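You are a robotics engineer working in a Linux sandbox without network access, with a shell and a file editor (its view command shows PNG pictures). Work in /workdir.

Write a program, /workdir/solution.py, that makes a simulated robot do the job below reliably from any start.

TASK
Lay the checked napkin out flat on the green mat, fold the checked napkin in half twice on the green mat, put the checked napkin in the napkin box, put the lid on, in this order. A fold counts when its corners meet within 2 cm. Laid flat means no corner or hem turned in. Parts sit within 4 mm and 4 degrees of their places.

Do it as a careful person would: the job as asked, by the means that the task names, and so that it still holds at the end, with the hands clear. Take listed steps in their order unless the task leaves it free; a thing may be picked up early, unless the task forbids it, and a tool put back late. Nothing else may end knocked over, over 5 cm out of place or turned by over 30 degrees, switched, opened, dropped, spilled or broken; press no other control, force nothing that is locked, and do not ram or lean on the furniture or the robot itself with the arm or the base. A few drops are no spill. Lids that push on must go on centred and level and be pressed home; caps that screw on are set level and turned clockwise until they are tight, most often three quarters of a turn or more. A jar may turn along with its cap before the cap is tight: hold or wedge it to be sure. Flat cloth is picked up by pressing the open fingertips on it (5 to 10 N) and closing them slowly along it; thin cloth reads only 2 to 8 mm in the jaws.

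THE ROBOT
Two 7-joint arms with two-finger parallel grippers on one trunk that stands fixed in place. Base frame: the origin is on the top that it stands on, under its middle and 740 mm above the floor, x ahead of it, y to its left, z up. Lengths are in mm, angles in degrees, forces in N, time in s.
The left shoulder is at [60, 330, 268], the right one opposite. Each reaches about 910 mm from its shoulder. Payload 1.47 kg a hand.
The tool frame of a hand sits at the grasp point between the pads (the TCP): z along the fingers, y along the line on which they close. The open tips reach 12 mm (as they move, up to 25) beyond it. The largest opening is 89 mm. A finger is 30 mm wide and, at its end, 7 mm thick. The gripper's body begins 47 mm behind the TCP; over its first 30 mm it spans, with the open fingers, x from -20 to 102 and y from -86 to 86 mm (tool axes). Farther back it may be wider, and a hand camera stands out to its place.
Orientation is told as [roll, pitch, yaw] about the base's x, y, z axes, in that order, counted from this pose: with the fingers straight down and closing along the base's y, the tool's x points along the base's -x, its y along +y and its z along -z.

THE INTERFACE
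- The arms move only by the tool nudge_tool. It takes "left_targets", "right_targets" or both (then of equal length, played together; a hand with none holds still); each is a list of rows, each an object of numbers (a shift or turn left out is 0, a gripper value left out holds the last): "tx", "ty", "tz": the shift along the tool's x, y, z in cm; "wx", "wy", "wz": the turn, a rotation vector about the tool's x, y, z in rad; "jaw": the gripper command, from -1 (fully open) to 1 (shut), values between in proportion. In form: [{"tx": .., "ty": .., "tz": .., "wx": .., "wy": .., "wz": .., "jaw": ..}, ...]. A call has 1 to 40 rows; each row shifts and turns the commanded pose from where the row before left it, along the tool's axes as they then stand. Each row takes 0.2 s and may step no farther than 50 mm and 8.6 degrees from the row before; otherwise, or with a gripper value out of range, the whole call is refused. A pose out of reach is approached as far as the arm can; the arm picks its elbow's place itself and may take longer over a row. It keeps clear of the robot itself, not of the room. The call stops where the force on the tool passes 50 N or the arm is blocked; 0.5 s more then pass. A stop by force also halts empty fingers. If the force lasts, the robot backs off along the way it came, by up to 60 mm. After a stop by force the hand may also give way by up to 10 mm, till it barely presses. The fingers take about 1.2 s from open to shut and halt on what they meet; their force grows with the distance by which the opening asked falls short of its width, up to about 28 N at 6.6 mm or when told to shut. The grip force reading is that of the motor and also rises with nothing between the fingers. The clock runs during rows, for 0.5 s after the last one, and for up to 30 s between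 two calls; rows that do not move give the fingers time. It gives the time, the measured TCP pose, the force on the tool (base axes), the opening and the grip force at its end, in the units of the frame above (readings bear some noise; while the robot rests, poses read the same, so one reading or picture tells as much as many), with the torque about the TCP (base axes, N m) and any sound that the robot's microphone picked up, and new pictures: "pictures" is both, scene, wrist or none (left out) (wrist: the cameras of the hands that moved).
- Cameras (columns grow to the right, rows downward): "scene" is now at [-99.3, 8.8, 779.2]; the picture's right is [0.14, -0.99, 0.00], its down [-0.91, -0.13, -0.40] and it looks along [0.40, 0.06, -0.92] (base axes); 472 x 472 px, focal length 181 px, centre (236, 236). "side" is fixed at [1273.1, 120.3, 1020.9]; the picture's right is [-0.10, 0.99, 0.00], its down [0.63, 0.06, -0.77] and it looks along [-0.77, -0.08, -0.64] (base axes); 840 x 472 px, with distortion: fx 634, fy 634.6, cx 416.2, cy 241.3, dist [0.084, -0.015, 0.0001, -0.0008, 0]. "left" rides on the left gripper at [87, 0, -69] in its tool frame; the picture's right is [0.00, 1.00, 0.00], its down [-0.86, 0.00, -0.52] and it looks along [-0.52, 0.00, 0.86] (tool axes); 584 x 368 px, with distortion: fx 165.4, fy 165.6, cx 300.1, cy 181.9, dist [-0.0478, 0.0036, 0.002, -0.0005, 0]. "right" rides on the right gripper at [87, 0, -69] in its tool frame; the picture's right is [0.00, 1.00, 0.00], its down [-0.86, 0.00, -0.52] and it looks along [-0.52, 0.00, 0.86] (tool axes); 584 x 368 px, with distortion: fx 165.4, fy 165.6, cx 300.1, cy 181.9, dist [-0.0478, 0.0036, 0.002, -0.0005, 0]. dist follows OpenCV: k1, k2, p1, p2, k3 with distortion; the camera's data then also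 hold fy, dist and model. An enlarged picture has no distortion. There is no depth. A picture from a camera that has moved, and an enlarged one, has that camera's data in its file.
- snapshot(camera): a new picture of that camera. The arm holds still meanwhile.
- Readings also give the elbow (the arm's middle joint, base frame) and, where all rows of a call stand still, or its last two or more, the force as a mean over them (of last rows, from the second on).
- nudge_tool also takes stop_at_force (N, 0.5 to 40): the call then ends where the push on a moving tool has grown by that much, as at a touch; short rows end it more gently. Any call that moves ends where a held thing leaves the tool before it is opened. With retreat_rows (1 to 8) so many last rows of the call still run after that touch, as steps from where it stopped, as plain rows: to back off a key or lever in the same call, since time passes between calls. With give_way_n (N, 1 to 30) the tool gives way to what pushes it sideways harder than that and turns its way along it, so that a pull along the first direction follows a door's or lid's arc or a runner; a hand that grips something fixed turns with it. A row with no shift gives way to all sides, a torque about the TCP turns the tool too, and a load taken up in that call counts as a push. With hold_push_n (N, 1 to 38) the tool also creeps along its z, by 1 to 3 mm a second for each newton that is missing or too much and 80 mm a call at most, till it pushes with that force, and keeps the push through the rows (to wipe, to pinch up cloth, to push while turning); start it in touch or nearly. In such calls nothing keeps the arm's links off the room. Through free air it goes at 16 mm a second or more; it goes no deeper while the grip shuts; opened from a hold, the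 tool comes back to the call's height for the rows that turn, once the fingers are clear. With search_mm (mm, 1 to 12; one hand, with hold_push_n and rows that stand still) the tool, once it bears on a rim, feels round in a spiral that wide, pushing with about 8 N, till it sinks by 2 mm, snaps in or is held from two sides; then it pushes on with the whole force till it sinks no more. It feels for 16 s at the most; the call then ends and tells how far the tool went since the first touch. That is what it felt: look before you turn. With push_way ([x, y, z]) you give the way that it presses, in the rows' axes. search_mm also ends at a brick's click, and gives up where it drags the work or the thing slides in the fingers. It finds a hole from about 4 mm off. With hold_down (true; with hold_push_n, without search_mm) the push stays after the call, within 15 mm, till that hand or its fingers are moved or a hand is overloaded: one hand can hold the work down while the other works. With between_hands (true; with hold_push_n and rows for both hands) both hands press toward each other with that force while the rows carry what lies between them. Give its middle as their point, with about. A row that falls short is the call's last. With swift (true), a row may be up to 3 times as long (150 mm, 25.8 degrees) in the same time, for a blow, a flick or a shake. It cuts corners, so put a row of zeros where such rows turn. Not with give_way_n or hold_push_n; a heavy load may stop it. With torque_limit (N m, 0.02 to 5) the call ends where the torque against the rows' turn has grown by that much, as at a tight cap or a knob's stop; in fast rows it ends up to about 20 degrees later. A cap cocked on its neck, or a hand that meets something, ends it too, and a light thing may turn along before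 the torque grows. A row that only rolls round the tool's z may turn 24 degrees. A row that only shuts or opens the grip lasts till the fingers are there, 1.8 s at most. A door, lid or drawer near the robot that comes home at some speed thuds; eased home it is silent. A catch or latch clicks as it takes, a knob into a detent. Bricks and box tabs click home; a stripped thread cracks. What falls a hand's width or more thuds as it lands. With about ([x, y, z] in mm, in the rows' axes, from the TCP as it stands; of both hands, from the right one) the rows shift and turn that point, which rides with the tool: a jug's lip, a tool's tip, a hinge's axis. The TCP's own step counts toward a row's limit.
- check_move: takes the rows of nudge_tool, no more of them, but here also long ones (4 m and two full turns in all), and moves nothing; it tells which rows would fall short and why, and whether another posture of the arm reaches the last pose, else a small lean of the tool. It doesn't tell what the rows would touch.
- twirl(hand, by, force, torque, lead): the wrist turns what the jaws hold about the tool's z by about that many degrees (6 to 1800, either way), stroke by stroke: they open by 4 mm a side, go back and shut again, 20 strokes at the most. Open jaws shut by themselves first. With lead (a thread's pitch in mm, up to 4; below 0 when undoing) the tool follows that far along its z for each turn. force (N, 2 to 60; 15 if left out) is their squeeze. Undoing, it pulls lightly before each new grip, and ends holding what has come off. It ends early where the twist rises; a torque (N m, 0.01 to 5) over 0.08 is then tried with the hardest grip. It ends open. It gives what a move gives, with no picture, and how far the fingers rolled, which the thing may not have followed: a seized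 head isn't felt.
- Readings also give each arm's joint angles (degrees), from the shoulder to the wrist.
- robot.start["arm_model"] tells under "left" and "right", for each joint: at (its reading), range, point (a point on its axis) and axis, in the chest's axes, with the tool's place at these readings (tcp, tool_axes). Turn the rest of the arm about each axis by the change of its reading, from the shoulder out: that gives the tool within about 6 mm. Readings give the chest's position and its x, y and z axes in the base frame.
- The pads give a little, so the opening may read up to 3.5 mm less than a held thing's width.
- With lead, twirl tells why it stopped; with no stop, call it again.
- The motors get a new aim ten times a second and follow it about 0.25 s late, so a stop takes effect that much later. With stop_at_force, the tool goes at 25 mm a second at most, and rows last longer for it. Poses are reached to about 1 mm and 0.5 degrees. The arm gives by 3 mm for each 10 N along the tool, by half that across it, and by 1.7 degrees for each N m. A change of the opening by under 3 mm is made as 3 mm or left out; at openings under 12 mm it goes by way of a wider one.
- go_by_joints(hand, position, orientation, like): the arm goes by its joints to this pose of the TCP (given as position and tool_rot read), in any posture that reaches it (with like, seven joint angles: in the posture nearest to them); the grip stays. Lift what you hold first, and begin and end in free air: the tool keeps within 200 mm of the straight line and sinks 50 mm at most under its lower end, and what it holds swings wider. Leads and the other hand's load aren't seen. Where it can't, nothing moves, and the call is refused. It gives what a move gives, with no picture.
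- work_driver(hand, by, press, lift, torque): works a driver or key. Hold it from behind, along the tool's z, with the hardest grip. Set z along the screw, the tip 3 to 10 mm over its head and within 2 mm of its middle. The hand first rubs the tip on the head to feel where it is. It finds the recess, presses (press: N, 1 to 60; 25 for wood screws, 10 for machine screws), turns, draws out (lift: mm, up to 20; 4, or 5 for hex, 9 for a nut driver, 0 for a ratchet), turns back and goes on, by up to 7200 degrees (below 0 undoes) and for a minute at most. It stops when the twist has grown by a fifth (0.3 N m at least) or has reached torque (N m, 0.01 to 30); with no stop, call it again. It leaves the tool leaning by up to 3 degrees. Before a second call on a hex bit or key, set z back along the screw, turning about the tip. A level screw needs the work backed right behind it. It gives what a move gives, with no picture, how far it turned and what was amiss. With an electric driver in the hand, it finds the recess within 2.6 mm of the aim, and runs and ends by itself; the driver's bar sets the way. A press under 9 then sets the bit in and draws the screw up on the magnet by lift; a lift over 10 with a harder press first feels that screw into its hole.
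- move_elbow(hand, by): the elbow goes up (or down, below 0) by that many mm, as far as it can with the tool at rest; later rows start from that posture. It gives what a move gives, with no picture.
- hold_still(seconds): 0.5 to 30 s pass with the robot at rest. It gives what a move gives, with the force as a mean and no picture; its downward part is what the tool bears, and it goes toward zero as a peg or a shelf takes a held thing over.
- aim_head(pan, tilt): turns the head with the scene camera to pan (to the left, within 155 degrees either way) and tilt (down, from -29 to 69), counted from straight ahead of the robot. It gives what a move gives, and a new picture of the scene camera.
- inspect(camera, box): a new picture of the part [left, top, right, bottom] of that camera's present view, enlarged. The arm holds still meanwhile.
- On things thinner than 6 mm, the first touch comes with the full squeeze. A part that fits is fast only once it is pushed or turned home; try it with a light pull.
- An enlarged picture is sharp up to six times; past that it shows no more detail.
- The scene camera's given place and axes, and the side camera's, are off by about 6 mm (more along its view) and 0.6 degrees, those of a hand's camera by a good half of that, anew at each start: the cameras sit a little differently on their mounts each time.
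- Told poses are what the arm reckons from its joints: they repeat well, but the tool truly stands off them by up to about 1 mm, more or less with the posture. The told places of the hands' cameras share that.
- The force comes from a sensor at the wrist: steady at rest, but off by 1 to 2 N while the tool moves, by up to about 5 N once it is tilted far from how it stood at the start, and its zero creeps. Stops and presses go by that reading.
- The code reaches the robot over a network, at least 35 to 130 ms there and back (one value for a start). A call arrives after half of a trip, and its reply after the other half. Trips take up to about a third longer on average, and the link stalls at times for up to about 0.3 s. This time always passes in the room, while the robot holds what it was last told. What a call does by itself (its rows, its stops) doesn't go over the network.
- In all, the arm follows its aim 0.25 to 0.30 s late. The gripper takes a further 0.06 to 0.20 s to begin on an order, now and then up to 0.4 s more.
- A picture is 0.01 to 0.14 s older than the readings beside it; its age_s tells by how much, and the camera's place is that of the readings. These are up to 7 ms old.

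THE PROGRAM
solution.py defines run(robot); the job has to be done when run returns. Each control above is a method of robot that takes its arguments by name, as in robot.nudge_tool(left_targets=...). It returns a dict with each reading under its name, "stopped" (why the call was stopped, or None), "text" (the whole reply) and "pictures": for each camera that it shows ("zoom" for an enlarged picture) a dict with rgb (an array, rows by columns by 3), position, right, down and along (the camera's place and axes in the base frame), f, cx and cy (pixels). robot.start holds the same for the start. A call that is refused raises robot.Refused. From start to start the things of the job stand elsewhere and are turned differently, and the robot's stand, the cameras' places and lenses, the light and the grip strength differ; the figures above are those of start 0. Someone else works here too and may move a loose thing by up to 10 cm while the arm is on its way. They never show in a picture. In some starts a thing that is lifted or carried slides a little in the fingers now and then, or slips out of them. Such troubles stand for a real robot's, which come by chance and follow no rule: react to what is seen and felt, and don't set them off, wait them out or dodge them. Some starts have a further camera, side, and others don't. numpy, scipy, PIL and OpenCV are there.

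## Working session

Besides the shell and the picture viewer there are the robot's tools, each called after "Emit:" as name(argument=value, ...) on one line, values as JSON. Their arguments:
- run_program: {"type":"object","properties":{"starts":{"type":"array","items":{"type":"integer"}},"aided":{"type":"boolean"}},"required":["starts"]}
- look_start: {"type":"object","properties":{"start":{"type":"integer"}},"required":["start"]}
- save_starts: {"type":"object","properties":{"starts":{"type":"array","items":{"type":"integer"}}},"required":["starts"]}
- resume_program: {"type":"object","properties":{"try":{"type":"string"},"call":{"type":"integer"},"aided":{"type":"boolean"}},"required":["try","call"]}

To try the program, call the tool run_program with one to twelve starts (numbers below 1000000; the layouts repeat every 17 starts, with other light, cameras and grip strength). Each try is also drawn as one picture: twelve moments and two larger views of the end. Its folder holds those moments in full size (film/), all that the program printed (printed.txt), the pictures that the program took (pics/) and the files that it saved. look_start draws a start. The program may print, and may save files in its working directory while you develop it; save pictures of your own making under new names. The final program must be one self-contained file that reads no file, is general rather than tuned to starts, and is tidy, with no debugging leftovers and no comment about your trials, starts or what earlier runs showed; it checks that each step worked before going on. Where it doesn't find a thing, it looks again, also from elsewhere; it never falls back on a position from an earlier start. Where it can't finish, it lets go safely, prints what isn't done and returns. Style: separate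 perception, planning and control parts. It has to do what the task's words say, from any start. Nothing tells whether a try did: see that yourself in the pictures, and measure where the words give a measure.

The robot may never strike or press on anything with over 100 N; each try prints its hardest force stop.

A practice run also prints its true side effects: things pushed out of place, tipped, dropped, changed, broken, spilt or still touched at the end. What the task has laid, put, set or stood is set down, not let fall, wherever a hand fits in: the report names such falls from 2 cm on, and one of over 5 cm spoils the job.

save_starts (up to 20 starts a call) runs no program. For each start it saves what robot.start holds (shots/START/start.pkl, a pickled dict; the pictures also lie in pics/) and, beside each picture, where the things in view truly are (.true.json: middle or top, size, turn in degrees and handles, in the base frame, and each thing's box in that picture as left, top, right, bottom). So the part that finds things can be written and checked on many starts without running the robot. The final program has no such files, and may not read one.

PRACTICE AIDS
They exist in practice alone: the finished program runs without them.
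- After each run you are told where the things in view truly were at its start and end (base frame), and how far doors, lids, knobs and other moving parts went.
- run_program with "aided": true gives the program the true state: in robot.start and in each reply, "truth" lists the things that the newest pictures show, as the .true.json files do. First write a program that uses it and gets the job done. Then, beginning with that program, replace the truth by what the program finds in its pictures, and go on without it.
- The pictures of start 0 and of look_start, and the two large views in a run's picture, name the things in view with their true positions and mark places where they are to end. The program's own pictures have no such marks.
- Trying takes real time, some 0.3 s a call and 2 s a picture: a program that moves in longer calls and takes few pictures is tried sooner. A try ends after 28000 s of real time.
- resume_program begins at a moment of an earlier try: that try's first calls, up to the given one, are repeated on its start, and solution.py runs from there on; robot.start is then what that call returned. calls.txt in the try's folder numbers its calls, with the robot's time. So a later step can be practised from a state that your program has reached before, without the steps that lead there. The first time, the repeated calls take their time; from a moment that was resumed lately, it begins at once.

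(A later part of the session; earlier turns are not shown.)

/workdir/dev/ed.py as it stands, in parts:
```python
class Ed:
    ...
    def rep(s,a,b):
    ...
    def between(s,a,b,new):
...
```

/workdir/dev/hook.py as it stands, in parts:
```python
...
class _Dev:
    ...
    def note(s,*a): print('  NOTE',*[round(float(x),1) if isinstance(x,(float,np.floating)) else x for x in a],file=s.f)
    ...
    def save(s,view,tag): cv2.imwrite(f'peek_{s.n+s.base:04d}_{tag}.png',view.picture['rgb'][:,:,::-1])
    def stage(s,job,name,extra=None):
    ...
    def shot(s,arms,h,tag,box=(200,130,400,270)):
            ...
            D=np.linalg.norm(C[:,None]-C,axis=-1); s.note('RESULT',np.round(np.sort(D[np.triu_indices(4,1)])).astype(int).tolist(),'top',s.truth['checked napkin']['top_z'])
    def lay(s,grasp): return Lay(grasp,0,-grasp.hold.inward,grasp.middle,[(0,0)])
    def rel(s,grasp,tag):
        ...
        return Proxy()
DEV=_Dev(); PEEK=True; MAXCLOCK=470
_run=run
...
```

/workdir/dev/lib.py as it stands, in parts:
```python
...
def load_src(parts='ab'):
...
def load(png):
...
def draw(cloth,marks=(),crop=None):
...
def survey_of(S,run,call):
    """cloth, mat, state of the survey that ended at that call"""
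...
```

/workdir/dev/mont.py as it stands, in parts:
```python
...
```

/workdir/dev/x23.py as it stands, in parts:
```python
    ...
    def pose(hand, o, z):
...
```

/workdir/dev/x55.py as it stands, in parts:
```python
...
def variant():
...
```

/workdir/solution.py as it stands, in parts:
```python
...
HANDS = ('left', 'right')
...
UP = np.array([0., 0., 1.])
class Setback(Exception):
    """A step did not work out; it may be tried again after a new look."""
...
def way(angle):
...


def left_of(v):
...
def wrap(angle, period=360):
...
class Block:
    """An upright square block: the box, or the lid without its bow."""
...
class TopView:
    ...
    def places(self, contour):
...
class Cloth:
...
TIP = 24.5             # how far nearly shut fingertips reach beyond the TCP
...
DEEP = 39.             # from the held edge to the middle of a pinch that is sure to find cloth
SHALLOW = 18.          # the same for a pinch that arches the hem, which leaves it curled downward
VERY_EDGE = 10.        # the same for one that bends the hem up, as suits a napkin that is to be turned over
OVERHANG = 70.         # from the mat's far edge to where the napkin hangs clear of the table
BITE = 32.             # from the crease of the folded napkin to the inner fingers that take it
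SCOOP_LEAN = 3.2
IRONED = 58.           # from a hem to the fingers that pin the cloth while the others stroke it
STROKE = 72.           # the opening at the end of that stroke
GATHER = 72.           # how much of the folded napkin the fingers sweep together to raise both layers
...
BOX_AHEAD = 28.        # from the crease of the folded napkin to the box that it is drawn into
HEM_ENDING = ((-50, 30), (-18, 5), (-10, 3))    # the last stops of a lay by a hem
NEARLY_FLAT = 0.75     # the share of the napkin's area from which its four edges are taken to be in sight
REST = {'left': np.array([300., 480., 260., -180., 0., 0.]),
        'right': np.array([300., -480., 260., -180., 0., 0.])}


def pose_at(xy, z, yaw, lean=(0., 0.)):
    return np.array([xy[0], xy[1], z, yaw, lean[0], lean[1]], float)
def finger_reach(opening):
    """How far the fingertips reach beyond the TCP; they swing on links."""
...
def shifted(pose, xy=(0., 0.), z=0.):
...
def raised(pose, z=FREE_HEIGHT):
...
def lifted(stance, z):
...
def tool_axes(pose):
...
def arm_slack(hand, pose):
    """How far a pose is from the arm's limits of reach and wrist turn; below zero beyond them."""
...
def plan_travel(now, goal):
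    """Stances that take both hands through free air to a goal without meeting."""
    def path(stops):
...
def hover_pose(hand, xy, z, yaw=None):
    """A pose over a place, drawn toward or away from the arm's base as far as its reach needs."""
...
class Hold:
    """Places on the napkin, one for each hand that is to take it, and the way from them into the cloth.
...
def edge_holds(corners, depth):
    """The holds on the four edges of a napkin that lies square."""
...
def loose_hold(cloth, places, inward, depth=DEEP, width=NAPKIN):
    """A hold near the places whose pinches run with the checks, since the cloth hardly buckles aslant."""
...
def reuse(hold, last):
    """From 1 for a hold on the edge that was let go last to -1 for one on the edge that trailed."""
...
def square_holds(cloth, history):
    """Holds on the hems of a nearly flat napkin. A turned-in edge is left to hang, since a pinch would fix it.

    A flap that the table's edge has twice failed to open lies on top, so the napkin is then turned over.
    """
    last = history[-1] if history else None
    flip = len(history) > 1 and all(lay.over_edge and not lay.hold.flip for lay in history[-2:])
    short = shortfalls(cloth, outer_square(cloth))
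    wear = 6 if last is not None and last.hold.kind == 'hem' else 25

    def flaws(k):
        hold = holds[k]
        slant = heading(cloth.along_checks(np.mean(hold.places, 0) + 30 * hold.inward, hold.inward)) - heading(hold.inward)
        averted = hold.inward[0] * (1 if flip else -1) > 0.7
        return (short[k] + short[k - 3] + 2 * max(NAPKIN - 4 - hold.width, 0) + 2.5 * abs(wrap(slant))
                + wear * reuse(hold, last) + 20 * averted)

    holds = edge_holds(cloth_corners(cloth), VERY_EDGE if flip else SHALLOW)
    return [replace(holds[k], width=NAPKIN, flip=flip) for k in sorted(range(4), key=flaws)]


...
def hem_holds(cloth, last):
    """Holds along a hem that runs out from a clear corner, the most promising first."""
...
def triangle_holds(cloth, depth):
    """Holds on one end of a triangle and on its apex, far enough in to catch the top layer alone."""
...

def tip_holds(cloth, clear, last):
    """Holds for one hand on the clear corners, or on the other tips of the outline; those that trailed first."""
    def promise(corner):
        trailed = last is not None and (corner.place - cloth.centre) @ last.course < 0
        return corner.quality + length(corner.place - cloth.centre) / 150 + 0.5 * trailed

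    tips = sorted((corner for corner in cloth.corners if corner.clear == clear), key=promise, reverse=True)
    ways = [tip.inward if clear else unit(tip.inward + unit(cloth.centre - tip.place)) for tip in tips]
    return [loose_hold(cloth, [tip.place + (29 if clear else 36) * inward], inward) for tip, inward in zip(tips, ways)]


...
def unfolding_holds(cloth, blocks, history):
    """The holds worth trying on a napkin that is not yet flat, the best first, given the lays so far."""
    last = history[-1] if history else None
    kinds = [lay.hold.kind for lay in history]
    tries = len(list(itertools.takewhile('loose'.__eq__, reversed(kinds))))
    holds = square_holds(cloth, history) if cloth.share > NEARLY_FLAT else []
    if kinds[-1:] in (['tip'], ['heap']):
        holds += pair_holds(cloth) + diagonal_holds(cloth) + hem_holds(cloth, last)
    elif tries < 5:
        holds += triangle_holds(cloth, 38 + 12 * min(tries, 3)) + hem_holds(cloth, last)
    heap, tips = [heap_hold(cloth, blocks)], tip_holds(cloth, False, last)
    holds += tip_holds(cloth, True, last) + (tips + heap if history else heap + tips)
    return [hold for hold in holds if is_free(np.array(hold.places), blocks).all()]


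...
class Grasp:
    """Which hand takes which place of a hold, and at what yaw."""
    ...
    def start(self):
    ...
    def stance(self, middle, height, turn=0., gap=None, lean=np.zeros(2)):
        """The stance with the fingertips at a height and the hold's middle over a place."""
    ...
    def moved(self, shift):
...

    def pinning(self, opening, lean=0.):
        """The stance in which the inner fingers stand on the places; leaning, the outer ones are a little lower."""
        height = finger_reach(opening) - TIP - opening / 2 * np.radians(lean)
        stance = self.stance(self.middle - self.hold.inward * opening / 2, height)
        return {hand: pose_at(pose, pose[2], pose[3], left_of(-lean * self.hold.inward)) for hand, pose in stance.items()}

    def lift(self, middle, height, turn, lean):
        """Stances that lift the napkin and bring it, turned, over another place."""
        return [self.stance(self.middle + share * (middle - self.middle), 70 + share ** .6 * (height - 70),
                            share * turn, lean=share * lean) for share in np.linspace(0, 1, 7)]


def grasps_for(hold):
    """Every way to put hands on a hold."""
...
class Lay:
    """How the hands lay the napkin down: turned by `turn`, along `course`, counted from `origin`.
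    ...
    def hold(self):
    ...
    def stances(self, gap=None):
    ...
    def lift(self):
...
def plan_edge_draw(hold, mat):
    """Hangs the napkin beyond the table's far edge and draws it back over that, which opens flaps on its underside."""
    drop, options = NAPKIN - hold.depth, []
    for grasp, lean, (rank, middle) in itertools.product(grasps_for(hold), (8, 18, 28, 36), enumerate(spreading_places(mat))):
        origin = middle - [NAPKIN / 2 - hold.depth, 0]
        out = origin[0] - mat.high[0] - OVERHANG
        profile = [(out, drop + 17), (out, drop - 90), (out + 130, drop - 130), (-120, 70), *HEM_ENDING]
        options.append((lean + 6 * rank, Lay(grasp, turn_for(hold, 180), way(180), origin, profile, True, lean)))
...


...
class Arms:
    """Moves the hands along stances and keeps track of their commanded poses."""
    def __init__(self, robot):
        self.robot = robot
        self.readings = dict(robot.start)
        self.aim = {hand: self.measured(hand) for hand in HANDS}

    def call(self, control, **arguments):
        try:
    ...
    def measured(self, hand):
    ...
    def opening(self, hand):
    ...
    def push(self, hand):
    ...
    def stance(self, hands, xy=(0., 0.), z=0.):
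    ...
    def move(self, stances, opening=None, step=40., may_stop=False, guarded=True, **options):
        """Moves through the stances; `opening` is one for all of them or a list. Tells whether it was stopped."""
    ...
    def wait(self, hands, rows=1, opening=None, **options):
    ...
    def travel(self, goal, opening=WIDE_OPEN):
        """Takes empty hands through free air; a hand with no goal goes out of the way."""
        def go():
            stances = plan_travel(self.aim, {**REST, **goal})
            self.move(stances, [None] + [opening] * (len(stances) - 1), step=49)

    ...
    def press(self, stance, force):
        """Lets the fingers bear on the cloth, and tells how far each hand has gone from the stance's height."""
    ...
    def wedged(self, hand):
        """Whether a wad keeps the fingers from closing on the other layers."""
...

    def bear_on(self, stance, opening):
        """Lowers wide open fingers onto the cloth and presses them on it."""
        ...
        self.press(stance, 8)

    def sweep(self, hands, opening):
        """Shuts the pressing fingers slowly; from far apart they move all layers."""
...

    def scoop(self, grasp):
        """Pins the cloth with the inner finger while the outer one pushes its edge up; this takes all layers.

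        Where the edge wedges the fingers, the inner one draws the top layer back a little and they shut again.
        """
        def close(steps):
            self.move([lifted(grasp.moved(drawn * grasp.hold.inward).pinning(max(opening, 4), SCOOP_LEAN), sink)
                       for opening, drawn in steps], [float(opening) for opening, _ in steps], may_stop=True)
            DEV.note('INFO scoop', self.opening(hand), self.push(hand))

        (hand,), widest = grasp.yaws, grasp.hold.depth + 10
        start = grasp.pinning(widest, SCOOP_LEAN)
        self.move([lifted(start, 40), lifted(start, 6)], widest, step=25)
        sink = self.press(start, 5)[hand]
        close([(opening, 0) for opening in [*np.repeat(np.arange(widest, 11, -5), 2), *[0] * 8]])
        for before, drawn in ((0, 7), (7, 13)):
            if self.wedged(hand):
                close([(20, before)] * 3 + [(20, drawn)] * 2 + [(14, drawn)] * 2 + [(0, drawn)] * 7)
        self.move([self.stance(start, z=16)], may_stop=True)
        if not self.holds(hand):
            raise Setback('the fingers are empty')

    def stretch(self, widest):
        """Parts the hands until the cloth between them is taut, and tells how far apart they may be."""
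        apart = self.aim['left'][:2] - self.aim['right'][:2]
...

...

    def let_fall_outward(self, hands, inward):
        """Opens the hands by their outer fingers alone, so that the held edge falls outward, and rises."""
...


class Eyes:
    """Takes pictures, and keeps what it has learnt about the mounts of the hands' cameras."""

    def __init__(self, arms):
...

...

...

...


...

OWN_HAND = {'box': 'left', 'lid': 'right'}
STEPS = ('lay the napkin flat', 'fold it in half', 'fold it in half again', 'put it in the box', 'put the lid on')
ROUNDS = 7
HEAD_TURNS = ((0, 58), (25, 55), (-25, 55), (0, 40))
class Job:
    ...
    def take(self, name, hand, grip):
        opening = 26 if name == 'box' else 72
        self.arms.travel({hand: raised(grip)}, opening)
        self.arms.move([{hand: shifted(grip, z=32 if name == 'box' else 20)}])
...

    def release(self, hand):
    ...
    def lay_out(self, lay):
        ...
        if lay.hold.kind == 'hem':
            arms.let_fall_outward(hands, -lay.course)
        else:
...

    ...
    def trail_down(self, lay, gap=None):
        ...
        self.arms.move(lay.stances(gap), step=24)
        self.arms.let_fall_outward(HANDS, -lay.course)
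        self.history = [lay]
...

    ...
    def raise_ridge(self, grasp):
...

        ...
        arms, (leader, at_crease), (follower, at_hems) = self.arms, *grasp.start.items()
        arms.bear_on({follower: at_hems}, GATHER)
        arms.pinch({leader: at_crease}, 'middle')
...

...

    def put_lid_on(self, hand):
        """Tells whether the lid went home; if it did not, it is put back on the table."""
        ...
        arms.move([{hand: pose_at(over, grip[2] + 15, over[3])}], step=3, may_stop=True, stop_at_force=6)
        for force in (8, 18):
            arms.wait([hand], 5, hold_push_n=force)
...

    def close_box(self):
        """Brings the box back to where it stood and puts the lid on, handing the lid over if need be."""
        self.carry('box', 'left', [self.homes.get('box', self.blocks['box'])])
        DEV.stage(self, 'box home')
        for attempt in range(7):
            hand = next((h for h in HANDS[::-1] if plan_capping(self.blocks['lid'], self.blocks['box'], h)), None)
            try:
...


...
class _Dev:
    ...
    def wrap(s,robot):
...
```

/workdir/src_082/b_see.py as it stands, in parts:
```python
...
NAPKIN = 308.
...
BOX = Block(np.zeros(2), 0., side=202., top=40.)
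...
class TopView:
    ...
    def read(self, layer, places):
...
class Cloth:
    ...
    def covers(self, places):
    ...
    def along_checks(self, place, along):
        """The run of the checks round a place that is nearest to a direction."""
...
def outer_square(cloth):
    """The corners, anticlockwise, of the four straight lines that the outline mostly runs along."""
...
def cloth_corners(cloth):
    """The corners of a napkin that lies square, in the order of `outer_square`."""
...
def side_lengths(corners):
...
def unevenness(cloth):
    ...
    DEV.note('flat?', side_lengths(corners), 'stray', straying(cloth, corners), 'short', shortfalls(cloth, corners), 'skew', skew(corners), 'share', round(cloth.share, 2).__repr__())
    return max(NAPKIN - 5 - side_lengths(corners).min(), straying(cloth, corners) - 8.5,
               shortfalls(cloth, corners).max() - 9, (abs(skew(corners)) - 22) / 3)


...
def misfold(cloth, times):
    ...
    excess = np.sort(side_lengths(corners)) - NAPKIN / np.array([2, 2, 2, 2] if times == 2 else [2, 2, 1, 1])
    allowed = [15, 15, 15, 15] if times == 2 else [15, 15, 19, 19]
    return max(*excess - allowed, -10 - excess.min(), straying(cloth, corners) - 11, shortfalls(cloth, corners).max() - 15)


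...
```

View /workdir/v/m.png

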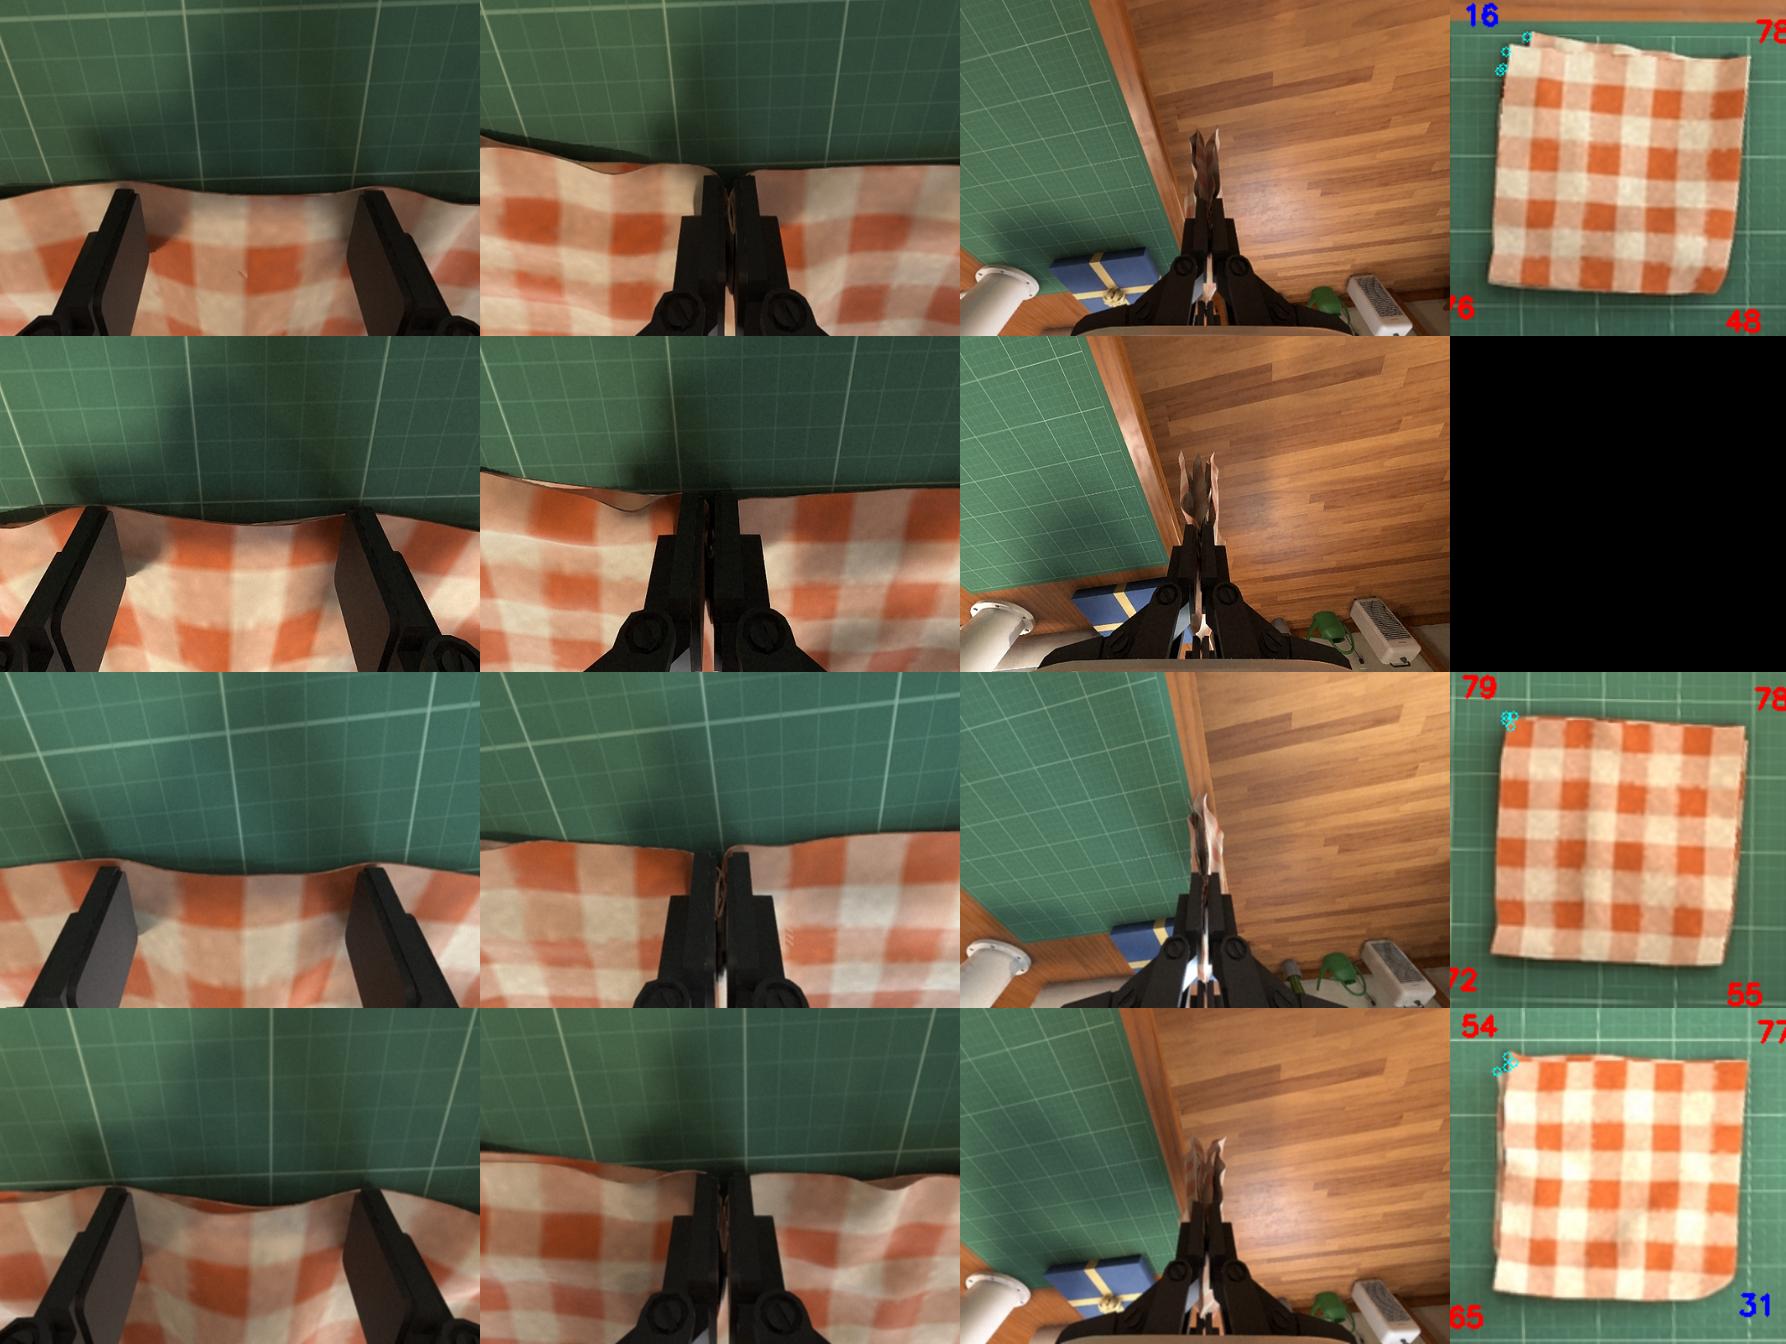

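```bash
cd /workdir/dev; cat > /tmp/e1.py <<'E'
from ed import Ed
c=Ed('c')
c.rep("""SHALLOW = 18.          # the same for a pinch that arches the hem, which leaves it curled downward
VERY_EDGE = 10.        # the same for one that bends the hem up, as suits a napkin that is to be turned over
""","""SHALLOW = 10.          # the same for a pinch that bends the hem up, so that it cannot be turned under
""")
c.rep("SCOOP_LEAN = 3.2\n","")
c.rep("HEM_ENDING = ((-50, 30), (-18, 5), (-10, 3))    # the last stops of a lay by a hem",
      "HEM_ENDING = ((-70, 72), (-20, 45), (-12, 17))    # the last stops of a lay by a hem, high enough not to crease it")
c.rep("""        'right': np.array([300., -480., 260., -180., 0., 0.])}
""","""        'right': np.array([300., -480., 260., -180., 0., 0.])}
FAR_REST = {'left': np.array([200., 590., 260., -150., 0., 0.]),
            'right': np.array([200., -590., 260., -210., 0., 0.])}
""")
c.rep("edge_holds(cloth_corners(cloth), VERY_EDGE if flip else SHALLOW)","edge_holds(cloth_corners(cloth), SHALLOW)")
c.rep("(out + 130, drop - 130), (-120, 70), *HEM_ENDING]","(out + 130, drop - 130), (-120, 90), *HEM_ENDING]")
c.between("    def pinning(self, opening, lean=0.):","    def lift(self, middle",'''    def pinning(self, opening, drop=0.):
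        """The stance in which the inner fingers stand on the places and the outer ones `drop` lower."""
        slope = drop / (max(opening, 14) + 7)
        return self.stance(self.middle - self.hold.inward * opening / 2, finger_reach(opening) - TIP - slope * opening / 2,
                           lean=left_of(-np.degrees(slope) * self.hold.inward))

''')
c.rep('''def tip_holds(''','''def broad_holds(cloth, last):
    """Holds on the straightest edges of a napkin that lies half open and in line with its checks."""
    def fullness(hold):
        line = np.linspace(*hold.places, 20) - (DEEP - 16) * hold.inward
        return cloth.covers(line).mean() - 0.15 * reuse(hold, last)

    def is_square(hold):
        return cloth.along_checks(np.mean(hold.places, 0), hold.inward) @ hold.inward > 0.97

    holds = [hold for hold in edge_holds(outer_square(cloth), DEEP) if is_square(hold) and fullness(hold) > 0.6]
    return [loose_hold(cloth, hold.places, hold.inward) for hold in sorted(holds, key=fullness, reverse=True)
            if hold.width > 0.62 * NAPKIN and cloth.share > 0.48]


def tip_holds(''')
c.rep("holds += triangle_holds(cloth, 38 + 12 * min(tries, 3)) + hem_holds(cloth, last)","holds += triangle_holds(cloth, 38 + 12 * min(tries, 3)) + hem_holds(cloth, last) + broad_holds(cloth, last)")
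c.save()
b=Ed('b')
b.rep("max(NAPKIN - 5 - side_lengths(corners).min()","max(NAPKIN - side_lengths(corners).min()")
b.rep("[15, 15, 19, 19]","[15, 15, 23, 23]")
b.save()
d=Ed('d')
d.rep("""        self.aim = {hand: self.measured(hand) for hand in HANDS}
""","""        self.aim = {hand: self.measured(hand) for hand in HANDS}
        self.rest = REST
""")
d.rep("plan_travel(self.aim, {**REST, **goal})","plan_travel(self.aim, {**self.rest, **goal})")
d.between("    def bear_on(","    def sweep(",'''    def torque(self, hand):
        """The torque about the middle of the fingertips, round the base's x and y axes."""
        reach = finger_reach(self.opening(hand)) / 1000
        return (self.readings[f'{hand}_moment'] + np.cross(reach * UP, self.readings[f'{hand}_force']))[:2]

    def bear_on(self, hand, pose, opening):
        """Lowers wide open fingers onto the cloth and leans the hand till both press on it alike."""
        self.move([{hand: shifted(pose, z=z)} for z in (9, 9, 9, finger_reach(opening) - TIP + 2.5)], opening)
        unloaded = self.torque(hand)
        self.press({hand: pose}, 8)
        across = way(pose[3])
        lean = across * np.clip(2.2 * (self.torque(hand) - unloaded) @ across, -0.6, 0.6)
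        self.move([{hand: self.aim[hand] + [0, 0, 0, 0, *lean]}], may_stop=True)
        DEV.note('INFO level', lean, (self.torque(hand) - unloaded) @ across * 100, self.push(hand))

''')
d.between("    def scoop(","    def stretch(",'''    def scoop(self, grasp):
        """Pins the cloth with the inner finger while the outer one pushes its edge up; this takes all layers."""
        hand, = grasp.yaws
        for attempt in range(2):
            bite, drop, force = DEV.variant(attempt)
            pin = grasp.moved((bite - grasp.hold.depth) * grasp.hold.inward)
            openings = [*np.repeat(np.arange(bite + 10., 11, -5), 2), *[0.] * 8]
            start, *_ = stances = [pin.pinning(max(opening, 4), drop) for opening in openings]
            self.move([lifted(start, 24), lifted(start, 6)], openings[0], step=25)
            sink = self.press(start, force)[hand]
            DEV.shot(self, hand, 'scoop', (250, 170, 350, 240))
            for a, b in ((0, 8), (8, 12), (12, 99)):
                self.move([lifted(stance, sink) for stance in stances[a:b]], openings[a:b], may_stop=True)
                DEV.shot(self, hand, 'scoop', (250, 170, 350, 240))
            DEV.note('INFO scoop', self.opening(hand), self.push(hand), (bite, drop, force))
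            DEV.rel(grasp, 'scooped')
            if (self.holds(hand) and not self.wedged(hand)) or attempt == 1:
                break
            self.move([lifted(stance, 8) for stance in stances[-9::-2]], openings[-9::-2], may_stop=True)
        self.move([self.stance(start, z=16)], may_stop=True)
        if not self.holds(hand):
            raise Setback('the fingers are empty')

''')
d.between("    def let_fall_outward(","\n\nclass Eyes",'''    def let_fall_outward(self, hands, inward, rise):
        """Opens the hands by their outer fingers alone and draws them off, so that the held edge falls outward."""
        openings = [12., 20., 28., 28.]
        self.move([self.stance(hands, -inward * o / 2) for o in openings] + [self.stance(hands, -38 * inward, rise)],
                  openings + [None], step=15, may_stop=True)
''')
d.save()
e=Ed('e')
e.rep("arms.let_fall_outward(hands, -lay.course)","arms.let_fall_outward(hands, -lay.course, -8)")
e.rep("self.arms.let_fall_outward(HANDS, -lay.course)","self.arms.let_fall_outward(HANDS, -lay.course, 36)")
e.rep("arms.bear_on({follower: at_hems}, GATHER)","arms.bear_on(follower, at_hems, GATHER)")
e.rep("        opening = 26 if name == 'box' else 72\n        self.arms.travel({hand: raised(grip)}, opening)","        self.arms.travel({hand: raised(grip)}, GRIP_OPENINGS[name])")
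e.rep("OWN_HAND = {'box': 'left', 'lid': 'right'}\n","OWN_HAND = {'box': 'left', 'lid': 'right'}\nGRIP_OPENINGS = {'box': 26., 'lid': 72.}\n")
e.between("        for force in (8, 18):","    def close_box",'''        seated = self.press_lid_home(hand)
        if not seated:
            arms.wait([hand], opening=0)
            arms.move([{hand: over}] + route[::-1], step=25)
            arms.move([{hand: grip}], step=3, may_stop=True, stop_at_force=3)
            self.blocks['lid'] = lid
        self.release(hand)
        return seated

''')
e.rep('''    def put_lid_on(self, hand):''','''    def press_lid_home(self, hand):
        """Lets go of the bow, presses on the lid beside it and tells by its height whether it is home."""
        self.arms.wait([hand], 5, hold_push_n=10)
        at_bow = self.arms.measured(hand)
        self.arms.wait([hand], opening=GRIP_OPENINGS['lid'])
        self.arms.press({hand: at_bow}, 8)
        self.arms.wait([hand], 5, hold_push_n=18)
        height = self.arms.measured(hand)[2] - finger_reach(GRIP_OPENINGS['lid'])
        DEV.note('INFO lid top', height, at_bow[2])
        self.arms.move([{hand: pose_at(at_bow, height + 25, at_bow[3])}], may_stop=True)
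        return height < BOX.top + 11

    def put_lid_on(self, hand):''')
e.rep("""        DEV.stage(self, 'box home')
""","""        DEV.stage(self, 'box home')
        self.arms.rest = FAR_REST
""")
e.save()
h=open('hook.py').read()
h=h.replace("    def lay(s,grasp)","""    def variant(s,k):
        V=[(32,2.9,8),(32,2.0,13),(22,2.9,8),(32,4.0,8)]
        return V[(s.n+k)%4] if k else V[s.pick%4]
    def lay(s,grasp)""").replace("MAXCLOCK=470","MAXCLOCK=640").replace("        dev=s\n","        dev=s; s.pick=int(abs(robot.start['left_position'][0])*10)\n")
open('hook.py','w').write(h)
E
PYTHONPATH=. python3 /tmp/e1.py && cd .. && python3 dev/build.py && python3 -m pyflakes solution.py 2>&1 | head; cat /tmp/t.py | head -30; grep -n "def along_checks" -A14 src/b_see.py; grep -n "def covers" -A5 src/b_see.py;  grep -n "def outer_square" -A12 src/b_see.py
```

```text
2174 lines
python3.13: No module named pyflakes
import importlib.util,numpy as np,pickle,glob,os,time
os.chdir('/tmp'); sp=importlib.util.spec_from_file_location('s','/workdir/solution.py'); S=importlib.util.module_from_spec(sp); import sys; sys.modules['s']=S; sp.loader.exec_module(S)
class C:
    def __init__(s,cen,h,a,b): s.centre=np.array(cen,float); s.q=s.centre+S.turned(np.array([[1,1],[-1,1],[-1,-1],[1,-1]])*[a/2,b/2],h)
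    def between_stripes(s,p,a): return p
S.cloth_corners=S.outer_square=lambda c:c.q
def show(n,L): print('  ',n,[(''.join(h[0] for h in l.grasp.yaws),round(l.turn),l.origin.round().tolist(),round(S.heading(l.course)),l.profile[0][0],round(S.slack(l.stances())),round(S.slack([l.grasp.start]))) for l in L[:3]])
for mc in ((265,-100),(365,50),(265,50),(415,-150),(415,0),(265,-50),(465,-200),(265,-200),(465,50)):
  t=time.time(); mat=S.Mat(np.array(mc)-[225.,300],np.array(mc)+[225.,300]); wc=S.work_centre(mat); print(mc)
  blocks={'box':S.Block(np.array([mc[0]+100.,wc[1]+385]),0,202,40),'lid':S.Block(np.array([mc[0]+100.,wc[1]-385]),0,212,24)}
  for k,h in enumerate(S.edge_holds(C(wc,3,307,307).q,18)):
    for fl in (False,True): print(' ',k,'F'*fl,[(l.lean,round(l.turn),l.origin.round().tolist()) for l in list(S.plan_edge_draw(S.replace(h,flip=fl),mat))[:1]],end='')
  c=C(wc,3,307,307); c.q[0]+=8; p=S.plan_squaring(c); c.q[0]-=20; p2=S.plan_squaring(c); print(' sq',round(S.slack(p)),round(S.slack(p2)),end='')
  print(); print('  iron',len(S.plan_ironing(C(wc,3,307,307),None)),len(S.plan_ironing(C(wc-[50,0],3,307,307),None)))
  L=list(S.first_folds(C(wc,3,307,307),mat,blocks)); show('f1',L)
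  if not L: continue
  l=L[0]; tw=l.course
  L=list(S.second_folds(C(l.origin-78*l.course,S.heading(l.course),157,312),tw,mat,blocks)); show('f2',L)
  if not L: continue
  l=L[0]; c=C(l.origin-78*l.course,S.heading(l.course),158,158); h=S.crease_hold(c,l.course)
  P=S.packing_places(h,blocks['box']); G=S.packing_grasps(h,P[0]); print('    box',P[0].centre.round(),[(g.yaws,[round(S.slack([s])) for s in S.packing_path(g,P[0])]) for g in G[:1]])
  job=S.Job.__new__(S.Job); job.blocks=blocks; job.clutter=[]; job.mat=mat
  print('    route',[bool(job.way_to('box','left',p,None,[c.q])) for p in P],round(time.time()-t,1))
332:    def along_checks(self, place, along):
333-        """The run of the checks round a place that is nearest to a direction."""
334-        return turned(along, wrap(np.angle(self.weave_at(place), deg=True) / 4 - heading(along), 90))
335-
336-    def between_stripes(self, place, across):
337-        """The nearest place in a direction where one stripe of the checks ends and the next begins."""
338-        steps, offsets = np.arange(-38, 39), np.arange(-9, 10)
339-        patch = self.top.read(self.top.rgb, place + steps[:, None, None] * across + offsets[:, None] * left_of(across))
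340-        shade, window = greenness(patch).mean(1), np.hanning(len(steps))
341-        wave = (window * (shade - np.average(shade, weights=window))) @ np.exp(1j * np.pi * steps / STRIPE)
342-        return place + wrap((np.angle(wave) / np.pi + 0.5) * STRIPE, STRIPE) * across
343-
344-
345-def cloth_mask(top, mat):
346-    """Where the napkin is: told from the mat by its colour, and from the wood by its pale checks."""
307:    def covers(self, places):
308-        return self.top.read(self.mask, np.asarray(places))
309-
310-    def run_to_edge(self, starts, direction):
311-        """How far lines from the starts mostly run before they leave the cloth."""
312-        steps = np.arange(0, 130, 0.5)
427:def outer_square(cloth):
428-    """The corners, anticlockwise, of the four straight lines that the outline mostly runs along."""
429-    rough = cv2.boxPoints(cv2.minAreaRect(cloth.outline.astype(np.float32))).astype(float)
430-    if left_of(rough[1] - rough[0]) @ (rough[2] - rough[1]) < 0:
431-        rough = rough[::-1]
432-    sides = list(zip(rough, np.roll(rough, -1, 0)))
433-    nearest = np.argmin([distance_to_segment(cloth.outline, a, b) for a, b in sides], 0)
434-    lines = []
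435-    for k, (a, b) in enumerate(sides):
436-        points = cloth.outline[nearest == k]
437-        if len(points) < 10:
438-            return rough
439-        line = cv2.fitLine(points.astype(np.float32), cv2.DIST_HUBER, 0, 0.01, 0.01)[:, 0].astype(float)
```

```bash
cd /workdir; cat dev/lib.py | head -60; python3 /tmp/t.py 2>&1 | cut -c1-250 | head -24
```

```text
import sys,os,glob,json,pickle
import numpy as np,cv2
sys.path.insert(0,'/workdir/dev')
from mont import mont
np.set_printoptions(precision=1,suppress=True,linewidth=200)
def load_src(parts='ab'):
    src=''.join(open(f).read() for f in sorted(glob.glob('/workdir/src/[%s]_*.py'%parts)))
    import types; m=types.ModuleType('S'); sys.modules['S']=m
    class D:
        def __getattr__(s,k): return lambda *a,**k:None
    m.DEV=D(); exec(compile(src,'src','exec'),m.__dict__); return m
def load(png):
    p=json.load(open(png[:-4]+'.json')); p['rgb']=cv2.imread(png)[:,:,::-1].copy(); return p
def draw(cloth,marks=(),crop=None):
    t=cloth.top; im=np.ascontiguousarray(np.clip(t.rgb,0,255).astype(np.uint8)[::-1,::-1,::-1]); H,W=im.shape[:2]
    px=lambda p:(int(round(W-1-(p[1]-t.low[1])/t.step)),int(round(H-1-(p[0]-t.low[0])/t.step)))
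    for p in cloth.outline[::2]: cv2.circle(im,px(p),0,(255,0,255),-1)
    for c in cloth.corners:
        col=(0,0,255) if c.quality>0.4 else (255,0,0)
        cv2.circle(im,px(c.place),4,col,1); cv2.putText(im,'%d'%(c.quality*100),px(c.place-c.inward*22+[-6,14]),0,0.6,col,2)
    for p in marks: cv2.drawMarker(im,px(p),(0,0,0),cv2.MARKER_CROSS,14,2)
    return im

def survey_of(S,run,call):
    """cloth, mat, state of the survey that ended at that call"""
    clock,st,mounts,aim=pickle.load(open(f'/workdir/runs/{run}/state_{call:04d}.pkl','rb'))
    mat=S.Mat(**st['mat']); n=pic_of(run,call)
    return S.find_cloth(S.View(load(n),mounts['right']),mat),mat,st,mounts,aim
def pic_of(run,call):
    L=[l for l in open(f'/workdir/runs/{run}/log.txt') if l.startswith('[') and l.split()[3].startswith('inspe')]
    k=[int(l.split()[0][1:]) for l in L].index(call)
    return sorted(glob.glob(f'/workdir/runs/{run}/pics/*_zoom.png'))[k]
(265, -100)
  0  [(8, 87, [174.0, 0.0])]  0 F [(8, -93, [174.0, 0.0])]  1  [(8, -3, [174.0, 0.0])]  1 F []  2  [(8, -93, [174.0, 0.0])]  2 F [(8, 87, [174.0, 0.0])]  3  []  3 F [(8, -3, [174.0, 0.0])] sq 33 25
  iron 2 1
   f1 [('lr', 171, [284.0, -132.0], -96, -290, 7, 13), ('lr', 81, [284.0, -132.0], -96, -290, 7, 13), ('lr', 81, [284.0, -132.0], -96, -290, 9, 28)]
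   f2 [('rl', -5, [292.0, -86.0], 169, -290, 17, 13), ('rl', -1, [292.0, -56.0], 173, -290, 17, 13), ('rl', -9, [293.0, -116.0], 165, -255, 18, 13)]
    box [165. -62.] [({'left': -280.6642445597562}, [111, 112, 112, 68, 45, 32, 8, 19])]
    route [True, True, True] 2.1
(365, 50)
  0  [(8, 87, [254.0, 0.0])]  0 F [(8, -93, [254.0, 0.0])]  1  [(8, -3, [254.0, 0.0])]  1 F []  2  [(8, -93, [254.0, 0.0])]  2 F [(8, 87, [254.0, 0.0])]  3  []  3 F [(8, -3, [254.0, 0.0])] sq 35 23
  iron 2 2
   f1 [('lr', -1, [338.0, 92.0], 92, -290, 13, 89), ('lr', -1, [338.0, 92.0], 92, -290, 11, 28), ('lr', -1, [338.0, 92.0], 92, -290, 4, 10)]
   f2 [('lr', -12, [309.0, -86.0], 169, -290, 11, 18), ('lr', -8, [334.0, -56.0], 173, -290, 18, 18), ('lr', -8, [309.0, -56.0], 173, -290, 18, 18)]
    box [181. -62.] [({'left': -280.5457998094963}, [109, 111, 114, 84, 62, 49, 25, 35])]
    route [True, True, True] 2.8
(265, 50)
  0  [(8, 87, [174.0, 0.0])]  0 F [(8, -93, [174.0, 0.0])]  1  [(8, -3, [174.0, 0.0])]  1 F []  2  [(8, -93, [174.0, 0.0])]  2 F [(8, 87, [174.0, 0.0])]  3  []  3 F [(8, -3, [174.0, 0.0])] sq 33 25
  iron 2 1
   f1 [('lr', 171, [284.0, -132.0], -96, -290, 7, 13), ('lr', 81, [284.0, -132.0], -96, -290, 7, 13), ('lr', 81, [284.0, -132.0], -96, -290, 9, 28)]
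   f2 [('rl', -5, [292.0, -86.0], 169, -290, 17, 13), ('rl', -1, [292.0, -56.0], 173, -290, 17, 13), ('rl', -9, [293.0, -116.0], 165, -255, 18, 13)]
    box [165. -62.] [({'left': -280.6642445597562}, [111, 112, 112, 68, 45, 32, 8, 19])]
    route [True, True, True] 2.0
(415, -150)
  0  [(18, 87, [254.0, -45.0])]  0 F [(18, -93, [254.0, -45.0])]  1  [(18, -3, [254.0, -45.0])]  1 F []  2  [(18, -93, [254.0, -45.0])]  2 F [(18, 87, [254.0, -45.0])]  3  []  3 F [(18, -3, [254.0, -45.0])] sq 35 23
  iron 2 2
```

```bash
cd /workdir; cat > /tmp/t2.py <<'E'
import sys; sys.path.insert(0,'/workdir/dev')
from lib import *
import re
from multiprocessing import Pool
S=load_src('abc')
def one(a):
    run,call=a
    try: cloth,mat,st,mounts,aim=survey_of(S,run,call)
    except Exception as e: return None
    if cloth is None or not 0.44<cloth.share<0.76: return None
    blocks={k:S.Block(**v) for k,v in st['blocks'].items()}
    hist=[S.Lay(S.Grasp(S.Hold(**{k:v for k,v in a.items() if k in S.Hold.__dataclass_fields__}),y),*r) for a,y,*r in st['history']]
    B=S.broad_holds(cloth,hist[-1] if hist else None); H=S.unfolding_holds(cloth,blocks,hist)
    first=bool(B) and any(np.allclose(H[0].places[0],b.places[0]) and len(H[0].places)==2 for b in B)
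    if not (first or H[0].kind=='tip'): return None
    im=draw(cloth,H[0].places); cv2.putText(im,f'{run} {call} {cloth.share:.2f} {H[0].kind} {first}',(5,25),0,0.7,(255,255,255),2)
    return cv2.resize(im,(390,300))
jobs=[(os.path.basename(d),int(c)) for d in sorted(glob.glob('runs/079*')+glob.glob('runs/082*')) for c in re.findall(r'STAGE unfold call (\d+)',open(d+'/log.txt').read())]
with Pool(8) as p: R=[r for r in p.map(one,jobs) if r is not None]
print(len(jobs),len(R)); R+=[R[0]*0]*(-len(R)%5)
cv2.imwrite('v/m.png',np.vstack([np.hstack(R[i:i+5]) for i in range(0,len(R),5)]))
E
time python3 /tmp/t2.py
cat > /tmp/fake.py <<'E'
import importlib.util,numpy as np,pickle,glob,os,sys
from scipy.spatial.transform import Rotation as R
os.chdir('/tmp'); sp=importlib.util.spec_from_file_location('s','/workdir/solution.py'); S=importlib.util.module_from_spec(sp); sys.modules['s']=S; sp.loader.exec_module(S)
class Fake:
    class Refused(Exception): pass
    def __init__(s):
        s.start=pickle.load(open(sorted(glob.glob('/workdir/shots/*/start.pkl'))[0],'rb')); s.d=dict(s.start)
        s.T={h:(np.array(s.d[h+'_position'],float),S.tool_axes(np.array([0,0,0,s.d[h+'_tool_rot'][2],0,0.]))) for h in S.HANDS}
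    def nudge_tool(s,**k):
        for h in S.HANDS:
            p,A=s.T[h]
            for r in k.get(h+'_targets',[]):
                t=np.array([r['tx'],r['ty'],r['tz']])*10; w=[r['wx'],r['wy'],r['wz']]
                assert np.linalg.norm(t)<=50.01 and np.degrees(np.linalg.norm(w))<8.61
                p=p+A@t; A=A@R.from_rotvec(w).as_matrix()
                if 'jaw' in r: s.d[h+'_opening']=max((1-r['jaw'])*44.5,10)
            s.T[h]=p,A; s.d[h+'_position']=list(p); s.d[h+'_tool_rot']=list(R.from_matrix(A@np.diag([-1.,1,-1])).as_euler('xyz',degrees=True))
            s.d[h+'_force']=[0,0,k.get('hold_push_n',0)]
            if h+'_targets' in k: print(h[0],len(k[h+'_targets']),p.round(1),np.round(s.d[h+'_tool_rot'],1),s.d[h+'_opening'])
        s.d['stopped']=None; return dict(s.d)
    def inspect(s,**k): return {'pictures':{'zoom':{'rgb':np.zeros((9,9,3),np.uint8)}}}
S.DEV.pick=0
r=Fake(); job=S.Job(r); a=job.arms
S.Arms.measured0=S.Arms.measured
def measured(self,h):
    p=S.Arms.measured0(self,h); p[3]=self.aim[h][3]+S.wrap(p[3]-self.aim[h][3]); return p
S.Arms.measured=measured
g=next(S.grasps_for(S.Hold('hem',[np.array([380.,-90])],np.array([1.,0]),32)))
a.travel(S.lifted(g.start,130)); a.scoop(g)
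print('bear'); a.bear_on('left',g.start['left'],72)
print('lid'); print(job.press_lid_home('left'))
a.let_fall_outward(['left'],np.array([1.,0]),-8)
a.rest=S.FAR_REST; a.travel({'right':S.hover_pose('right',np.array([404.,256]),230)}); print([S.arm_slack(h,p) for h,p in S.FAR_REST.items()])
E
python3 /tmp/fake.py
```

```text
201 6
l 34 [380.  -90.  154.5] [ 0.  0. 90.] 89.0
r 34 [ 300. -480.  260.] [  0.   0. 180.] 89.0
l 1 [380.  -90.  154.5] [ 0.  0. 90.] 89.0
r 1 [ 300. -480.  260.] [  0.   0. 180.] 89.0
l 33 [300. 480. 260.] [   0.    0. -180.] 89.0
r 33 [ 300. -480.  260.] [  0.   0. 180.] 89.0
l 1 [300. 480. 260.] [   0.    0. -180.] 89.0
r 1 [ 300. -480.  260.] [  0.   0. 180.] 89.0
l 40 [300. 480. 260.] [   0.     0.  -147.3] 89.0
r 40 [ 300. -480.  260.] [  0.   0. 180.] 89.0
l 1 [300. 480. 260.] [   0.     0.  -147.3] 89.0
r 1 [ 300. -480.  260.] [  0.   0. 180.] 89.0
l 40 [466.5 149.1 190.3] [   0.     0.  -106.4] 89.0
r 40 [ 300. -480.  260.] [  0.   0. 180.] 89.0
real	0m33.141s
user	1m1.682s
sys	0m2.974s
Traceback (most recent call last):
  File "/workdir/solution.py", line 1471, in travel
    go()
    ~~^^
  File "/workdir/solution.py", line 1468, in go
    self.move(stances, [None] + [opening] * (len(stances) - 1), step=49)
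    ~~~~~~~~~^^^^^^^^^^^^^^^^^^^^^^^^^^^^^^^^^^^^^^^^^^^^^^^^^^^^^^^^^^^
  File "/workdir/solution.py", line 1445, in move
    raise Setback(stopped)
s.Setback: the left hand fell short of its aim

During handling of the above exception, another exception occurred:

Traceback (most recent call last):
  File "/tmp/fake.py", line 29, in <module>
    a.travel(S.lifted(g.start,130)); a.scoop(g)
    ~~~~~~~~^^^^^^^^^^^^^^^^^^^^^^^
  File "/workdir/solution.py", line 1476, in travel
    go()
    ~~^^
  File "/workdir/solution.py", line 1468, in go
    self.move(stances, [None] + [opening] * (len(stances) - 1), step=49)
    ~~~~~~~~~^^^^^^^^^^^^^^^^^^^^^^^^^^^^^^^^^^^^^^^^^^^^^^^^^^^^^^^^^^^
  File "/workdir/solution.py", line 1445, in move
    raise Setback(stopped)
s.Setback: the left hand fell short of its aim
```

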